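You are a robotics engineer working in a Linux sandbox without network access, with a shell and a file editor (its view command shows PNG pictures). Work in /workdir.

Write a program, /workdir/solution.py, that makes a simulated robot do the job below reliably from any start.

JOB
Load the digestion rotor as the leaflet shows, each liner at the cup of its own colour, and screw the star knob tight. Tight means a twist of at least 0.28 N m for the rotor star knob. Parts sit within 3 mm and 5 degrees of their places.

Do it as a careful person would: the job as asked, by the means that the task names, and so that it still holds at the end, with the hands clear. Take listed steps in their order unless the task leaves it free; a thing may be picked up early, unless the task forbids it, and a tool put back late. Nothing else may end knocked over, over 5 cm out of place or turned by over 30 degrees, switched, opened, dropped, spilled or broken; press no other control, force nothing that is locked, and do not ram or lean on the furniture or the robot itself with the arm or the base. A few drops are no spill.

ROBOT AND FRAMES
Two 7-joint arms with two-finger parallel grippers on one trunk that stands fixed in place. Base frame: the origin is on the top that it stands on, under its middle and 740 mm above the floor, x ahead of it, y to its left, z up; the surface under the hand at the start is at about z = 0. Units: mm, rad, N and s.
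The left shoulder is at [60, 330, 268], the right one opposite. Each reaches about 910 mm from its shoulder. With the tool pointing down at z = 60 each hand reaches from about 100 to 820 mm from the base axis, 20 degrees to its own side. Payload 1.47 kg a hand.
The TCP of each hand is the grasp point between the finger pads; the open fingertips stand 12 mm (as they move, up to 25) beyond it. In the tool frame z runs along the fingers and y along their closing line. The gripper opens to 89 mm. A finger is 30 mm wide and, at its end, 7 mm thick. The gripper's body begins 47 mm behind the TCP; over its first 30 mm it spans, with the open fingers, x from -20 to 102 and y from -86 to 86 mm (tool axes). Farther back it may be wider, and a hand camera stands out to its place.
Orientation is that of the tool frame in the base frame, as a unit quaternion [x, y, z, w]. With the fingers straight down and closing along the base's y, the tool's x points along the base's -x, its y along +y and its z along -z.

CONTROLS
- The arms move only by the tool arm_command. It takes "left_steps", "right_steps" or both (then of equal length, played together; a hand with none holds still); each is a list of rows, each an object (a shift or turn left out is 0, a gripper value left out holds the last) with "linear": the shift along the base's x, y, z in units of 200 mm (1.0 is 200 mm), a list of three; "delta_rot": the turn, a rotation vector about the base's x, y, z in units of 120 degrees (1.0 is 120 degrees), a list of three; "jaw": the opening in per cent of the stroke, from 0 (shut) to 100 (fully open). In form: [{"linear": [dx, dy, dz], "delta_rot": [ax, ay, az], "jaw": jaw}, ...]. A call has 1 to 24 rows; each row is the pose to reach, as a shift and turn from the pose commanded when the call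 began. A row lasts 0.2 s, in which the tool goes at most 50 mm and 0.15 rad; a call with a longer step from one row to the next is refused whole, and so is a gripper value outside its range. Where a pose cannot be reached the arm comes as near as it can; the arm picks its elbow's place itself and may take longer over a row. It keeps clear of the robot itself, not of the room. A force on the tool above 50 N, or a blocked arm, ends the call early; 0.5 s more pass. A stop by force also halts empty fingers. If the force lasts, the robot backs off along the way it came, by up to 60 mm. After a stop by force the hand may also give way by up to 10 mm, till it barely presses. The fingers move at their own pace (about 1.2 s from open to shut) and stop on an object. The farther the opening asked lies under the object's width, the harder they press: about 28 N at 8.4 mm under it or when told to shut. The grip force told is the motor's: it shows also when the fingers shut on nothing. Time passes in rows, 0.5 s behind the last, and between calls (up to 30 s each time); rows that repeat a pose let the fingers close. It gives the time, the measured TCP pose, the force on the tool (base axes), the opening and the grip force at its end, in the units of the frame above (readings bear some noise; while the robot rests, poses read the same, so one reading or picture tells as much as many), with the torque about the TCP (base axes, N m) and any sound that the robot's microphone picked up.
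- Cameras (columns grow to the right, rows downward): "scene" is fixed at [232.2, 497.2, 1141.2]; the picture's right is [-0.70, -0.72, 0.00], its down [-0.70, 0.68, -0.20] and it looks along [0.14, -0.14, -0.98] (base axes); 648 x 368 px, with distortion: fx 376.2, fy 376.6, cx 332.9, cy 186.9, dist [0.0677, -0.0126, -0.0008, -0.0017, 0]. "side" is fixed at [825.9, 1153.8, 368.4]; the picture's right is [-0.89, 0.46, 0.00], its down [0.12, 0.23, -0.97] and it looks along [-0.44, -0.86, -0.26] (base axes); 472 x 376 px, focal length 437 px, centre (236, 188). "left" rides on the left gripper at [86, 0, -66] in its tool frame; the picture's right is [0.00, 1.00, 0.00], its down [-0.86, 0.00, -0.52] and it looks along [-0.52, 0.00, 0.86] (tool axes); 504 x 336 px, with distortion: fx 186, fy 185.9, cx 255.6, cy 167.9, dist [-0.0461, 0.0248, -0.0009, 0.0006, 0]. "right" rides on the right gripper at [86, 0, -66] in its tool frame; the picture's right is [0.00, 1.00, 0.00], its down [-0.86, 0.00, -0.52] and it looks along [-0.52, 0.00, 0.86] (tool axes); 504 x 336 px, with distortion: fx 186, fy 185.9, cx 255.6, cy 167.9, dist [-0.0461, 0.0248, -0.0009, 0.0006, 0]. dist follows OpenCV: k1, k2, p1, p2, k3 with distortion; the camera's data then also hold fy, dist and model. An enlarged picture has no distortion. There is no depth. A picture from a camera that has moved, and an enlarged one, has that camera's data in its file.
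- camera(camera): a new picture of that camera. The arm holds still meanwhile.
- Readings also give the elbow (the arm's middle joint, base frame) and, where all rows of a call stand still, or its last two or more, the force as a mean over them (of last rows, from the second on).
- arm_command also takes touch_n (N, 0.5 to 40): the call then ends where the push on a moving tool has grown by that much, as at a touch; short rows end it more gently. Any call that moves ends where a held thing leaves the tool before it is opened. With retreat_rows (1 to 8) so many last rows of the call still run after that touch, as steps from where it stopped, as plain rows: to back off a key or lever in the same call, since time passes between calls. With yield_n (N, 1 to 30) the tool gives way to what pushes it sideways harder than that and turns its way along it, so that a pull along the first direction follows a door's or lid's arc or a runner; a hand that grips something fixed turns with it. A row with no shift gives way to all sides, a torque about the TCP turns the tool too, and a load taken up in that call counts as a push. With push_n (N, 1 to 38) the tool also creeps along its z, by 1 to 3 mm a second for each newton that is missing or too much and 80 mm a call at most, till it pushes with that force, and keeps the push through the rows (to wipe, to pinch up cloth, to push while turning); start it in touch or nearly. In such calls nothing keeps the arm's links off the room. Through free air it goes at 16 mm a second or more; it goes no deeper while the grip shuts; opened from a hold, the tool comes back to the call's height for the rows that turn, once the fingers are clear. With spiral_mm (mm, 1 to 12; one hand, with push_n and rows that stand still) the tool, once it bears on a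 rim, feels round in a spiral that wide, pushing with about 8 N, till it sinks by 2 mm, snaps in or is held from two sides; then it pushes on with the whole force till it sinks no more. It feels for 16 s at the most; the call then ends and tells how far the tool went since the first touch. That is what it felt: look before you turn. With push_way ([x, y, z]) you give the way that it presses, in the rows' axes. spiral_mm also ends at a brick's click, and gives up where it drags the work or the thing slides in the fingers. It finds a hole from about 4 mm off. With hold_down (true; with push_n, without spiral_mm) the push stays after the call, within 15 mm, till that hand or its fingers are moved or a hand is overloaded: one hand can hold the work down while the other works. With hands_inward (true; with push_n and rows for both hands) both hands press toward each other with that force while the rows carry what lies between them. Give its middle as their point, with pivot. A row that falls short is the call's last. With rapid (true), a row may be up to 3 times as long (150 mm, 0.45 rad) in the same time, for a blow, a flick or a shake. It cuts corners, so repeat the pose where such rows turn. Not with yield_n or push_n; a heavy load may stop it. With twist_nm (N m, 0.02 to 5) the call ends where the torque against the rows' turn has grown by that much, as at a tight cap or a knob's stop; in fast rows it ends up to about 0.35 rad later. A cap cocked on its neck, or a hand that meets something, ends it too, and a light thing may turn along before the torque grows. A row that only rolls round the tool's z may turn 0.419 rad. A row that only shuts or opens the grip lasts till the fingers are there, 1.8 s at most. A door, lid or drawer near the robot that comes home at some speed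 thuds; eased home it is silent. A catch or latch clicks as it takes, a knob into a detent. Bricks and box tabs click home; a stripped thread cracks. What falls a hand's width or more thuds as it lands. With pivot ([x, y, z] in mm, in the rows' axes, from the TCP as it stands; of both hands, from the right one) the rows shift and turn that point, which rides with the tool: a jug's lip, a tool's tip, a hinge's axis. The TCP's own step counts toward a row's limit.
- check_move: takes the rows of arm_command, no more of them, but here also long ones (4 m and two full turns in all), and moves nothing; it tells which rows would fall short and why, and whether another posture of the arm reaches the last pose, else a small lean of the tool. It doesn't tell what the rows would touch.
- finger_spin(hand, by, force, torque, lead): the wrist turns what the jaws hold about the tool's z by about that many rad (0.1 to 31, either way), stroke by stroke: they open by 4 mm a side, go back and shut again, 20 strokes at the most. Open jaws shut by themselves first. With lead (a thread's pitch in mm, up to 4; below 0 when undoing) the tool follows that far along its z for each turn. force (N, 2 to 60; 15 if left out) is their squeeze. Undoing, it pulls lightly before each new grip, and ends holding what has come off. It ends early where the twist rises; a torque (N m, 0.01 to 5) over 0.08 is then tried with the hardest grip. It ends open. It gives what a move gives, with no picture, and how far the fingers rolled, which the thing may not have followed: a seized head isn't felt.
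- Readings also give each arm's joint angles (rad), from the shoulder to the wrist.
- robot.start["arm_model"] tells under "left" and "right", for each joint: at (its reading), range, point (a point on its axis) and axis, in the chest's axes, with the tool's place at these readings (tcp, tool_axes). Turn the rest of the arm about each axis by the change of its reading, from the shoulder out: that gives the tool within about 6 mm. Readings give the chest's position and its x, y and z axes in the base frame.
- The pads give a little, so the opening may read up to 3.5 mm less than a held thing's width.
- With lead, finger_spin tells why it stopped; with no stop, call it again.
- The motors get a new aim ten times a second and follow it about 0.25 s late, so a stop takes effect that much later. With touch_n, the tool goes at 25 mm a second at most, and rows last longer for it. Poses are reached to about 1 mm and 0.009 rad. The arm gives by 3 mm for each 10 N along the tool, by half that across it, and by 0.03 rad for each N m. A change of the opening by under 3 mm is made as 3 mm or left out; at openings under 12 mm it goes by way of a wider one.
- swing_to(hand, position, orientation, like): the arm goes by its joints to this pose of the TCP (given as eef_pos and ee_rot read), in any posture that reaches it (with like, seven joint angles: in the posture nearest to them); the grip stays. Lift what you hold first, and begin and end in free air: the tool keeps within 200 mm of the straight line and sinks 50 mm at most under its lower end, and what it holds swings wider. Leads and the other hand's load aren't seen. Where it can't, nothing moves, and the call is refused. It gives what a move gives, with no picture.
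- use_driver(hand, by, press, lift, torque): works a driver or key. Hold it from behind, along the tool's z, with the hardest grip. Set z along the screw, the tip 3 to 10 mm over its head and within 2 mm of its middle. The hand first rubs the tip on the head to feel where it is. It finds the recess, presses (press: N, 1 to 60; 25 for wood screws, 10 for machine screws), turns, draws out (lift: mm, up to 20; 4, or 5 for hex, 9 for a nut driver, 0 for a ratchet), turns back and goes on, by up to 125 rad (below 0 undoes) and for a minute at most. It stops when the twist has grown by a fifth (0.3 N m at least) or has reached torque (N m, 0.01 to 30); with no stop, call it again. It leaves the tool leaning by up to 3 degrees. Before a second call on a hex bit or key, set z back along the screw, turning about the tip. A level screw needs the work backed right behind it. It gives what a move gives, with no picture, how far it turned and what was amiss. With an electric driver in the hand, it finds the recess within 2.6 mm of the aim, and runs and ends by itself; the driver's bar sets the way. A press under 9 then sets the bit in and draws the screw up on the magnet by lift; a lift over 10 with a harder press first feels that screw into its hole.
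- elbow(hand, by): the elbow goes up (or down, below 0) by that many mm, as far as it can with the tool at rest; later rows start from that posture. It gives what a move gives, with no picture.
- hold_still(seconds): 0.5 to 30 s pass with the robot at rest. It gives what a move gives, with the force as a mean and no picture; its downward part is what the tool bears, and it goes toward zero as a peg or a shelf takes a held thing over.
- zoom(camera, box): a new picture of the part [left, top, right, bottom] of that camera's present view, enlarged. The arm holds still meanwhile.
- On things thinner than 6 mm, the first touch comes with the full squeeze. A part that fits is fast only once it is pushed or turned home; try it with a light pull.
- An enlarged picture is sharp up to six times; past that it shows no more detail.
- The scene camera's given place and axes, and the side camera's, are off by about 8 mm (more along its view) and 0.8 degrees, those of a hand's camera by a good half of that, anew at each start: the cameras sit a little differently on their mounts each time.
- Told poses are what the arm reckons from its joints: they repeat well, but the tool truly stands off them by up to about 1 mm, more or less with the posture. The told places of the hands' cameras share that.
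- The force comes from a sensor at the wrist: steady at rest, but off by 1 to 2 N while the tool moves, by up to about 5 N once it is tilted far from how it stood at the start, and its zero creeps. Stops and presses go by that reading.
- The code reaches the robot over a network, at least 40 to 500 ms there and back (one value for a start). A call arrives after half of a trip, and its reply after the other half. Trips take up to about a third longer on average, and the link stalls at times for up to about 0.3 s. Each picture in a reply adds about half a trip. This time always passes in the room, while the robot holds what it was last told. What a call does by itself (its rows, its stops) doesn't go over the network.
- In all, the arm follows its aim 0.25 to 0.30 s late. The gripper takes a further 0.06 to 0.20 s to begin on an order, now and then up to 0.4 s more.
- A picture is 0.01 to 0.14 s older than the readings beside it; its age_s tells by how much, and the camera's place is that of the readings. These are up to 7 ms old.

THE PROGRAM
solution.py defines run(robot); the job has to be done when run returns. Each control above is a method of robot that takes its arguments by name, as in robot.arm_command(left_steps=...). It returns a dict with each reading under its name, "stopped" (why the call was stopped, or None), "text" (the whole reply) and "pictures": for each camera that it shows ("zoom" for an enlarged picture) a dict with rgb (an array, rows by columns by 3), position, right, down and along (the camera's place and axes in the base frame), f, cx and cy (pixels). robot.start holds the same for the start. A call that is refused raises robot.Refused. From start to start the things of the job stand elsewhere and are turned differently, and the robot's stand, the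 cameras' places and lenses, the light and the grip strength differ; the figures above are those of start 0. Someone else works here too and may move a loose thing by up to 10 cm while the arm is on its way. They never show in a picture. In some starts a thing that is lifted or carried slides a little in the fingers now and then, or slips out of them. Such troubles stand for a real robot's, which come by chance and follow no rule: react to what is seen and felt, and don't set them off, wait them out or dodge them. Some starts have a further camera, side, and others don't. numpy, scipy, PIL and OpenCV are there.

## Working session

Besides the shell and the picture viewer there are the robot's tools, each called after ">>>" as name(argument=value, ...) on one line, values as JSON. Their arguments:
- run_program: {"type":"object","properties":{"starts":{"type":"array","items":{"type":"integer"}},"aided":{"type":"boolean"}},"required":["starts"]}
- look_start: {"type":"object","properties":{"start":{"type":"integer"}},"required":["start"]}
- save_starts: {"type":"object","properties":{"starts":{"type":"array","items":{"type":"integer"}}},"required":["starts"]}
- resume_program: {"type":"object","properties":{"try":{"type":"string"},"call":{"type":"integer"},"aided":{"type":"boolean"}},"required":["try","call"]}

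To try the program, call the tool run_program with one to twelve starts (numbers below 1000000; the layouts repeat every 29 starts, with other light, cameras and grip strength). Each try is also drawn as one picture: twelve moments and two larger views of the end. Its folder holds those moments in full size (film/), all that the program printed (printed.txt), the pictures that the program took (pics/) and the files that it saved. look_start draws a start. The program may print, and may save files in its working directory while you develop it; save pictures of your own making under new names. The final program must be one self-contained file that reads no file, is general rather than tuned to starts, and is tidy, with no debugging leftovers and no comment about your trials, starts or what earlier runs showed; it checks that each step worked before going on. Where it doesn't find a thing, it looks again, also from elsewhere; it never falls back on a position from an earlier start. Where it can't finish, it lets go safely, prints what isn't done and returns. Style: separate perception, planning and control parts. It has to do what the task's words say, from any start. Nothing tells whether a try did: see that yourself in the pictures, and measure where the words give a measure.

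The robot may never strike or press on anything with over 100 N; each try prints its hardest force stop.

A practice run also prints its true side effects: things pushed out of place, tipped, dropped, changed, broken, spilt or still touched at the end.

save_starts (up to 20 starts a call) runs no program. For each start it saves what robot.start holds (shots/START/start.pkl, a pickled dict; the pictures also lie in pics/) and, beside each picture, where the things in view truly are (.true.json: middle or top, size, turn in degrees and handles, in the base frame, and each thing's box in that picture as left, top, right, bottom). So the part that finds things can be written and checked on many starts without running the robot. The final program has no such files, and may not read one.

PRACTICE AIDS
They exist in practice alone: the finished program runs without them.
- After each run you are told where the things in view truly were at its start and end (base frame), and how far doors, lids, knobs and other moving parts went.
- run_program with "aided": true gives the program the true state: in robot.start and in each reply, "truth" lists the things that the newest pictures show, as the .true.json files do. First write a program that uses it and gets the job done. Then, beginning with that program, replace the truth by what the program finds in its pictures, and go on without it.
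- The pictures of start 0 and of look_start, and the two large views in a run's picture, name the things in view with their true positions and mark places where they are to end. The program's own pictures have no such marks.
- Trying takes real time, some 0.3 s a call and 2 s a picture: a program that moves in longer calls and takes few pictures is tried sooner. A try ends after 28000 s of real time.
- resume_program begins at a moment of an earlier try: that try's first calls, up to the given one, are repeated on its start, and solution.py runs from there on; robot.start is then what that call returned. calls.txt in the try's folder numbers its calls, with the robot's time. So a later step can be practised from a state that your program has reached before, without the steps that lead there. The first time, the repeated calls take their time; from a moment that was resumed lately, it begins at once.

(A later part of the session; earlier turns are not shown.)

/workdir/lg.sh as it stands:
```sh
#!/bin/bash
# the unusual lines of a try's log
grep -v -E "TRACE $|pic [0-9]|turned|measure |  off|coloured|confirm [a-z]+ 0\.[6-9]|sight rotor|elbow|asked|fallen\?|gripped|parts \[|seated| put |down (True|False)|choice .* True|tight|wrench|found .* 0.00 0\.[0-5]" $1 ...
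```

>>> run_program(starts=[116,117,118,119,120,121])

```text
start 116: the program ran to its end; ended at 682 s after 445 calls; force stops 0; side effects: none; picture: runs/032_start116/film.png
truly, at the start (base frame, mm): digestion rotor middle [406.0, 163.0, 84.0], turned 47.0 degrees; pressure sleeve middle [552.0, 249.0, 42.0], turned -98.0 degrees; red banded liner middle [303.0, 27.0, 52.0], turned 50.0 degrees; liner lid middle [488.0, 283.0, 14.0], turned -3.0 degrees; pressure sleeve middle [302.0, 374.0, 42.0], turned -142.0 degrees; yellow banded liner middle [229.0, 87.0, 52.0], turned -11.0 degrees; liner lid middle [419.0, 478.0, 14.0], turned 6.0 degrees; pressure sleeve middle [450.0, 351.0, 42.0], turned -161.0 degrees; green banded liner middle [277.0, -40.0, 52.0], turned -52.0 degrees; liner lid middle [206.0, 327.0, 14.0], turned 115.0 degrees; pressure sleeve middle [725.0, 315.0, 42.0], turned -88.0 degrees; blue banded liner middle [143.0, 120.0, 52.0], turned 31.0 degrees; liner lid middle [280.0, 224.0, 14.0], turned 34.0 degrees; rotor clamping cross middle [706.0, 495.0, 15.0], turned 27.0 degrees; rotor star knob middle [183.0, -108.0, 11.0], turned 150.0 degrees; leaflet middle [552.0, -7.0, 133.0], turned -137.0 degrees
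truly, at the end (base frame, mm): digestion rotor middle [406.0, 162.0, 84.0], turned 47.0 degrees; pressure sleeve middle [351.0, 160.0, 56.0], turned 134.0 degrees; red banded liner middle [408.0, 106.0, 66.0], turned 44.0 degrees; liner lid middle [351.0, 160.0, 124.0], turned -102.0 degrees; pressure sleeve middle [409.0, 106.0, 56.0], turned 151.0 degrees; yellow banded liner middle [462.0, 164.0, 66.0], turned 34.0 degrees; liner lid middle [405.0, 218.0, 124.0], turned 8.0 degrees; pressure sleeve middle [404.0, 218.0, 56.0], turned -73.0 degrees; green banded liner middle [404.0, 218.0, 66.0], turned 68.0 degrees; liner lid middle [463.0, 164.0, 124.0], turned 131.0 degrees; pressure sleeve middle [462.0, 164.0, 56.0], turned -116.0 degrees; blue banded liner middle [350.0, 160.0, 66.0], turned -40.0 degrees; liner lid middle [409.0, 106.0, 124.0], turned 76.0 degrees; rotor clamping cross middle [407.0, 162.0, 138.0], turned -43.0 degrees; rotor star knob middle [406.0, 162.0, 164.0], turned -136.0 degrees
lid at the yellow cup: the part is no longer where it was
The rotor is loaded and the knob tightened to 0.45 N m.
real 411 s, cpu 35 s, calls 445

start 117: the program ran to its end; ended at 761 s after 446 calls; force stops 0; side effects: none; picture: runs/032_start117/film.png
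truly, at the start (base frame, mm): digestion rotor middle [336.0, 193.0, 84.0], turned -132.0 degrees; pressure sleeve middle [496.0, 238.0, 42.0], turned -4.0 degrees; red banded liner middle [236.0, -89.0, 52.0], turned 44.0 degrees; liner lid middle [356.0, 376.0, 14.0], turned 165.0 degrees; pressure sleeve middle [533.0, 303.0, 42.0], turned -30.0 degrees; yellow banded liner middle [215.0, 96.0, 52.0], turned -148.0 degrees; liner lid middle [438.0, 307.0, 14.0], turned -30.0 degrees; pressure sleeve middle [542.0, 187.0, 42.0], turned 139.0 degrees; green banded liner middle [123.0, 57.0, 52.0], turned -40.0 degrees; liner lid middle [390.0, 59.0, 14.0], turned 121.0 degrees; pressure sleeve middle [337.0, 451.0, 42.0], turned -69.0 degrees; blue banded liner middle [114.0, 133.0, 52.0], turned -116.0 degrees; liner lid middle [153.0, 222.0, 14.0], turned 66.0 degrees; rotor clamping cross middle [479.0, 631.0, 15.0], turned 141.0 degrees; rotor star knob middle [241.0, 17.0, 11.0], turned 155.0 degrees; leaflet middle [546.0, -8.0, 133.0], turned -135.0 degrees
truly, at the end (base frame, mm): digestion rotor middle [335.0, 193.0, 84.0], turned -133.0 degrees; pressure sleeve middle [280.0, 191.0, 56.0], turned -72.0 degrees; red banded liner middle [334.0, 249.0, 66.0], turned 76.0 degrees; liner lid middle [339.0, 137.0, 124.0], turned 117.0 degrees; pressure sleeve middle [338.0, 137.0, 56.0], turned -109.0 degrees; yellow banded liner middle [280.0, 191.0, 66.0], turned 125.0 degrees; liner lid middle [334.0, 249.0, 124.0], turned 1.0 degrees; pressure sleeve middle [392.0, 196.0, 56.0], turned 112.0 degrees; green banded liner middle [339.0, 137.0, 66.0], turned -20.0 degrees; liner lid middle [280.0, 191.0, 124.0], turned 23.0 degrees; pressure sleeve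 middle [334.0, 249.0, 56.0], turned -8.0 degrees; blue banded liner middle [392.0, 195.0, 66.0], turned -64.0 degrees; liner lid middle [392.0, 195.0, 124.0], turned 88.0 degrees; rotor clamping cross middle [336.0, 193.0, 138.0], turned 47.0 degrees; rotor star knob middle [335.0, 193.0, 164.0], turned -146.0 degrees
The rotor is loaded and the knob tightened to 0.44 N m.
real 434 s, cpu 42 s, calls 446

start 118: the program ran to its end; ended at 774 s after 475 calls; force stops 0; side effects: none; picture: runs/032_start118/film.png
truly, at the start (base frame, mm): digestion rotor middle [339.0, 198.0, 84.0], turned -135.0 degrees; pressure sleeve middle [267.0, 48.0, 42.0], turned 168.0 degrees; red banded liner middle [271.0, -95.0, 52.0], turned 158.0 degrees; liner lid middle [272.0, 341.0, 14.0], turned 38.0 degrees; pressure sleeve middle [301.0, 503.0, 42.0], turned -25.0 degrees; yellow banded liner middle [217.0, 104.0, 52.0], turned -4.0 degrees; liner lid middle [507.0, 274.0, 14.0], turned 132.0 degrees; pressure sleeve middle [445.0, 303.0, 42.0], turned -81.0 degrees; green banded liner middle [317.0, -45.0, 52.0], turned 24.0 degrees; liner lid middle [163.0, 254.0, 14.0], turned -144.0 degrees; pressure sleeve middle [526.0, 426.0, 42.0], turned 159.0 degrees; blue banded liner middle [106.0, 193.0, 52.0], turned -5.0 degrees; liner lid middle [24.0, -95.0, 14.0], turned 34.0 degrees; rotor clamping cross middle [721.0, 415.0, 15.0], turned 31.0 degrees; rotor star knob middle [142.0, -45.0, 11.0], turned -79.0 degrees; leaflet middle [558.0, 2.0, 133.0], turned -134.0 degrees
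truly, at the end (base frame, mm): digestion rotor middle [339.0, 198.0, 84.0], turned -135.0 degrees; pressure sleeve middle [396.0, 198.0, 56.0], turned -162.0 degrees; red banded liner middle [339.0, 254.0, 66.0], turned -100.0 degrees; liner lid middle [340.0, 254.0, 124.0], turned 49.0 degrees; pressure sleeve middle [339.0, 141.0, 56.0], turned -145.0 degrees; yellow banded liner middle [284.0, 198.0, 66.0], turned -96.0 degrees; liner lid middle [284.0, 197.0, 124.0], turned 12.0 degrees; pressure sleeve middle [339.0, 254.0, 56.0], turned -1.0 degrees; green banded liner middle [339.0, 142.0, 66.0], turned 46.0 degrees; liner lid middle [395.0, 198.0, 124.0], turned -124.0 degrees; pressure sleeve middle [284.0, 198.0, 56.0], turned -1.0 degrees; blue banded liner middle [395.0, 198.0, 66.0], turned 47.0 degrees; liner lid middle [340.0, 142.0, 124.0], turned 43.0 degrees; rotor clamping cross middle [340.0, 198.0, 138.0], turned 45.0 degrees; rotor star knob middle [339.0, 198.0, 164.0], turned -12.0 degrees
lid at the red cup: the part is no longer where it was
The rotor is loaded and the knob tightened to 0.43 N m.
real 444 s, cpu 39 s, calls 475

start 119: the program ran to its end; ended at 736 s after 449 calls; force stops 0; side effects: none; picture: runs/032_start119/film.png
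truly, at the start (base frame, mm): digestion rotor middle [339.0, 198.0, 84.0], turned -135.0 degrees; pressure sleeve middle [319.0, 436.0, 42.0], turned 86.0 degrees; red banded liner middle [193.0, -14.0, 52.0], turned 94.0 degrees; liner lid middle [399.0, 346.0, 14.0], turned 152.0 degrees; pressure sleeve middle [387.0, 481.0, 42.0], turned -102.0 degrees; yellow banded liner middle [269.0, 50.0, 52.0], turned 16.0 degrees; liner lid middle [142.0, 196.0, 14.0], turned 92.0 degrees; pressure sleeve middle [487.0, 340.0, 42.0], turned -98.0 degrees; green banded liner middle [335.0, 18.0, 52.0], turned 132.0 degrees; liner lid middle [396.0, 51.0, 14.0], turned 94.0 degrees; pressure sleeve middle [523.0, 266.0, 42.0], turned -66.0 degrees; blue banded liner middle [161.0, 68.0, 52.0], turned 166.0 degrees; liner lid middle [457.0, 116.0, 14.0], turned -74.0 degrees; rotor clamping cross middle [631.0, 401.0, 15.0], turned -18.0 degrees; rotor star knob middle [107.0, -77.0, 11.0], turned -36.0 degrees; leaflet middle [540.0, -17.0, 133.0], turned -133.0 degrees
truly, at the end (base frame, mm): digestion rotor middle [339.0, 198.0, 84.0], turned -137.0 degrees; pressure sleeve middle [395.0, 196.0, 56.0], turned 63.0 degrees; red banded liner middle [341.0, 255.0, 66.0], turned -137.0 degrees; liner lid middle [338.0, 142.0, 124.0], turned 110.0 degrees; pressure sleeve middle [337.0, 142.0, 56.0], turned 147.0 degrees; yellow banded liner middle [283.0, 199.0, 66.0], turned -72.0 degrees; liner lid middle [395.0, 196.0, 124.0], turned 130.0 degrees; pressure sleeve middle [340.0, 255.0, 56.0], turned -24.0 degrees; green banded liner middle [337.0, 141.0, 66.0], turned 123.0 degrees; liner lid middle [283.0, 200.0, 124.0], turned -28.0 degrees; pressure sleeve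 middle [283.0, 200.0, 56.0], turned 162.0 degrees; blue banded liner middle [396.0, 196.0, 66.0], turned -146.0 degrees; liner lid middle [341.0, 255.0, 124.0], turned -46.0 degrees; rotor clamping cross middle [339.0, 199.0, 138.0], turned -47.0 degrees; rotor star knob middle [339.0, 198.0, 164.0], turned 73.0 degrees
The rotor is loaded and the knob tightened to 0.43 N m.
real 441 s, cpu 36 s, calls 449

start 120: the program ran to its end; ended at 710 s after 466 calls; force stops 0; side effects: none; picture: runs/032_start120/film.png
truly, at the start (base frame, mm): digestion rotor middle [263.0, 273.0, 84.0], turned 152.0 degrees; pressure sleeve middle [559.0, 261.0, 42.0], turned 129.0 degrees; red banded liner middle [95.0, -30.0, 52.0], turned 14.0 degrees; liner lid middle [455.0, 187.0, 14.0], turned -34.0 degrees; pressure sleeve middle [481.0, 125.0, 42.0], turned -132.0 degrees; yellow banded liner middle [140.0, 132.0, 52.0], turned 84.0 degrees; liner lid middle [489.0, 237.0, 14.0], turned -40.0 degrees; pressure sleeve middle [414.0, 477.0, 42.0], turned -141.0 degrees; green banded liner middle [277.0, -21.0, 52.0], turned -131.0 degrees; liner lid middle [402.0, 68.0, 14.0], turned -89.0 degrees; pressure sleeve middle [345.0, 119.0, 42.0], turned 149.0 degrees; blue banded liner middle [175.0, 21.0, 52.0], turned -97.0 degrees; liner lid middle [204.0, 83.0, 14.0], turned -169.0 degrees; rotor clamping cross middle [502.0, 378.0, 15.0], turned 25.0 degrees; rotor star knob middle [158.0, -89.0, 11.0], turned -35.0 degrees; leaflet middle [487.0, -63.0, 133.0], turned -135.0 degrees
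truly, at the end (base frame, mm): digestion rotor middle [263.0, 272.0, 84.0], turned 152.0 degrees; pressure sleeve middle [279.0, 219.0, 56.0], turned 106.0 degrees; red banded liner middle [317.0, 288.0, 66.0], turned 32.0 degrees; liner lid middle [317.0, 288.0, 124.0], turned -27.0 degrees; pressure sleeve middle [209.0, 256.0, 56.0], turned 94.0 degrees; yellow banded liner middle [247.0, 326.0, 66.0], turned -133.0 degrees; liner lid middle [280.0, 219.0, 124.0], turned -54.0 degrees; pressure sleeve middle [317.0, 289.0, 56.0], turned -174.0 degrees; green banded liner middle [209.0, 256.0, 66.0], turned 143.0 degrees; liner lid middle [209.0, 256.0, 124.0], turned 167.0 degrees; pressure sleeve middle [247.0, 326.0, 56.0], turned -105.0 degrees; blue banded liner middle [279.0, 219.0, 66.0], turned -64.0 degrees; liner lid middle [247.0, 326.0, 124.0], turned -63.0 degrees; rotor clamping cross middle [264.0, 272.0, 138.0], turned -28.0 degrees; rotor star knob middle [263.0, 272.0, 164.0], turned 34.0 degrees
The rotor is loaded and the knob tightened to 0.44 N m.
real 432 s, cpu 49 s, calls 466

start 121: the program ran to its end; ended at 992 s after 481 calls; force stops 0; side effects: none; picture: runs/032_start121/film.png
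truly, at the start (base frame, mm): digestion rotor middle [273.0, 273.0, 84.0], turned -37.0 degrees; pressure sleeve middle [444.0, 191.0, 42.0], turned -41.0 degrees; red banded liner middle [299.0, -135.0, 52.0], turned 17.0 degrees; liner lid middle [495.0, 394.0, 14.0], turned 142.0 degrees; pressure sleeve middle [394.0, 420.0, 42.0], turned -157.0 degrees; yellow banded liner middle [230.0, 16.0, 52.0], turned -136.0 degrees; liner lid middle [414.0, 100.0, 14.0], turned 135.0 degrees; pressure sleeve middle [476.0, 303.0, 42.0], turned -126.0 degrees; green banded liner middle [341.0, 24.0, 52.0], turned 2.0 degrees; liner lid middle [366.0, 147.0, 14.0], turned -35.0 degrees; pressure sleeve middle [736.0, 240.0, 42.0], turned 134.0 degrees; blue banded liner middle [182.0, -25.0, 52.0], turned 49.0 degrees; liner lid middle [117.0, 193.0, 14.0], turned -104.0 degrees; rotor clamping cross middle [760.0, 418.0, 15.0], turned 116.0 degrees; rotor star knob middle [162.0, -134.0, 11.0], turned 6.0 degrees; leaflet middle [547.0, 14.0, 133.0], turned -137.0 degrees
truly, at the end (base frame, mm): digestion rotor middle [273.0, 273.0, 84.0], turned -37.0 degrees; pressure sleeve middle [266.0, 329.0, 56.0], turned 37.0 degrees; red banded liner middle [217.0, 265.0, 66.0], turned -136.0 degrees; liner lid middle [281.0, 217.0, 124.0], turned 99.0 degrees; pressure sleeve middle [217.0, 265.0, 56.0], turned 102.0 degrees; yellow banded liner middle [280.0, 217.0, 66.0], turned -131.0 degrees; liner lid middle [266.0, 329.0, 124.0], turned 152.0 degrees; pressure sleeve middle [281.0, 217.0, 56.0], turned 151.0 degrees; green banded liner middle [329.0, 279.0, 66.0], turned 41.0 degrees; liner lid middle [217.0, 265.0, 124.0], turned -118.0 degrees; pressure sleeve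 middle [329.0, 280.0, 56.0], turned 111.0 degrees; blue banded liner middle [266.0, 328.0, 66.0], turned -143.0 degrees; liner lid middle [329.0, 279.0, 124.0], turned -37.0 degrees; rotor clamping cross middle [273.0, 272.0, 138.0], turned -128.0 degrees; rotor star knob middle [273.0, 273.0, 164.0], turned 78.0 degrees
The rotor is loaded and the knob tightened to 0.44 N m.
real 502 s, cpu 49 s, calls 481
```

View /workdir/runs/032_start121/film.png

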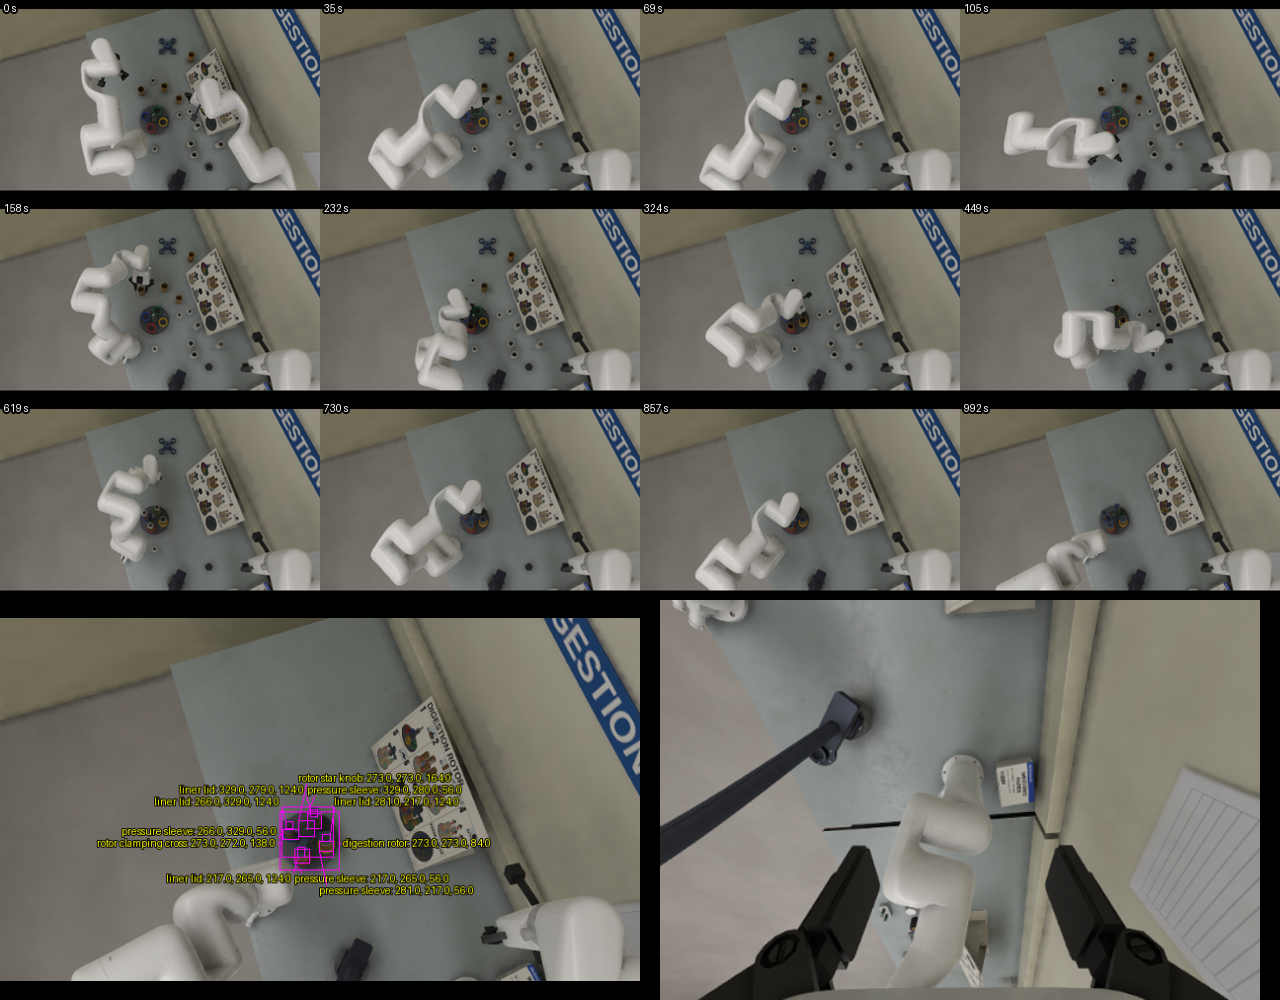

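```bash
cd /workdir && ls runs/032_start121 | grep -v -E "^(d[0-9]|h[0-9])"; for s in 116 118 121; do echo == $s; ./lg.sh runs/032_start$s 170 | tail -n 22; done
```

```text
calls.txt
film
film.png
log.txt
pics
printed.txt
solution.py
== 116
  9 calibration left [9.84 2.27 3.09] [-3.18  0.49 -7.88] 0.18 [0.94 0.91 0.89 0.85]
154 pick liner green [277.3 -40.4   0. ] moved [-0.42 -0.02 -0.07] 0.79 [ -1.04 429.57  86.38  -0.01   0.     0.    -0.  ]
291 confirm lid 0.02 [4.5 4.5 0. ] 1.00
291 PRINT lid at the yellow cup: the part is no longer where it was
294 gone lid [206.86 327.24   0.  ] 0.03
295 found lid [180.94 274.    13.93] 0.00 0.87 None True True
359   twisted [-0.99 -0.91  8.25] [-2.6  1.6  3.8]
362 knob off axis [ -0.29   0.14 161.16]
363 knob off axis [ -0.34   0.14 161.19]
441 knob off axis [ -0.08   0.47 153.29]
== 118
 13 calibration left [3.93 2.04 0.14] [  1.83   2.13 -10.48] 0.19 [0.91 0.91 0.90 0.85]
271 confirm lid -0.00 [ 2.54  0.12 -0.01] 1.00
271 PRINT lid at the red cup: the part is no longer where it was
274 gone lid [272.01 340.81   0.  ] 0.04
275 found lid [364.55 369.04  13.92] 0.00 0.81 None True True
383   twisted [-2.34 -2.58  8.55] [-0.6  4.6  5.9]
386 knob off axis [ -0.02  -0.24 160.7 ]
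387 knob off axis [  0.02  -0.14 160.69]
470 knob off axis [  0.37  -0.3  152.67]
== 121
 12 calibration left [ 0.31 -0.91 -1.31] [0.61 2.17 2.03] 0.18 [0.91 0.92 0.91 0.88]
 70 found liner [180.43 -25.58  52.13] 0.00 0.88 blue True True
389   twisted [-0.74 -1.15  7.88] [-0.9 -2.   3.7]
392 knob off axis [ -0.43  -0.64 160.83]
393 knob off axis [ -0.41  -0.68 161.  ]
476 knob off axis [ -0.39   0.31 153.1 ]
```

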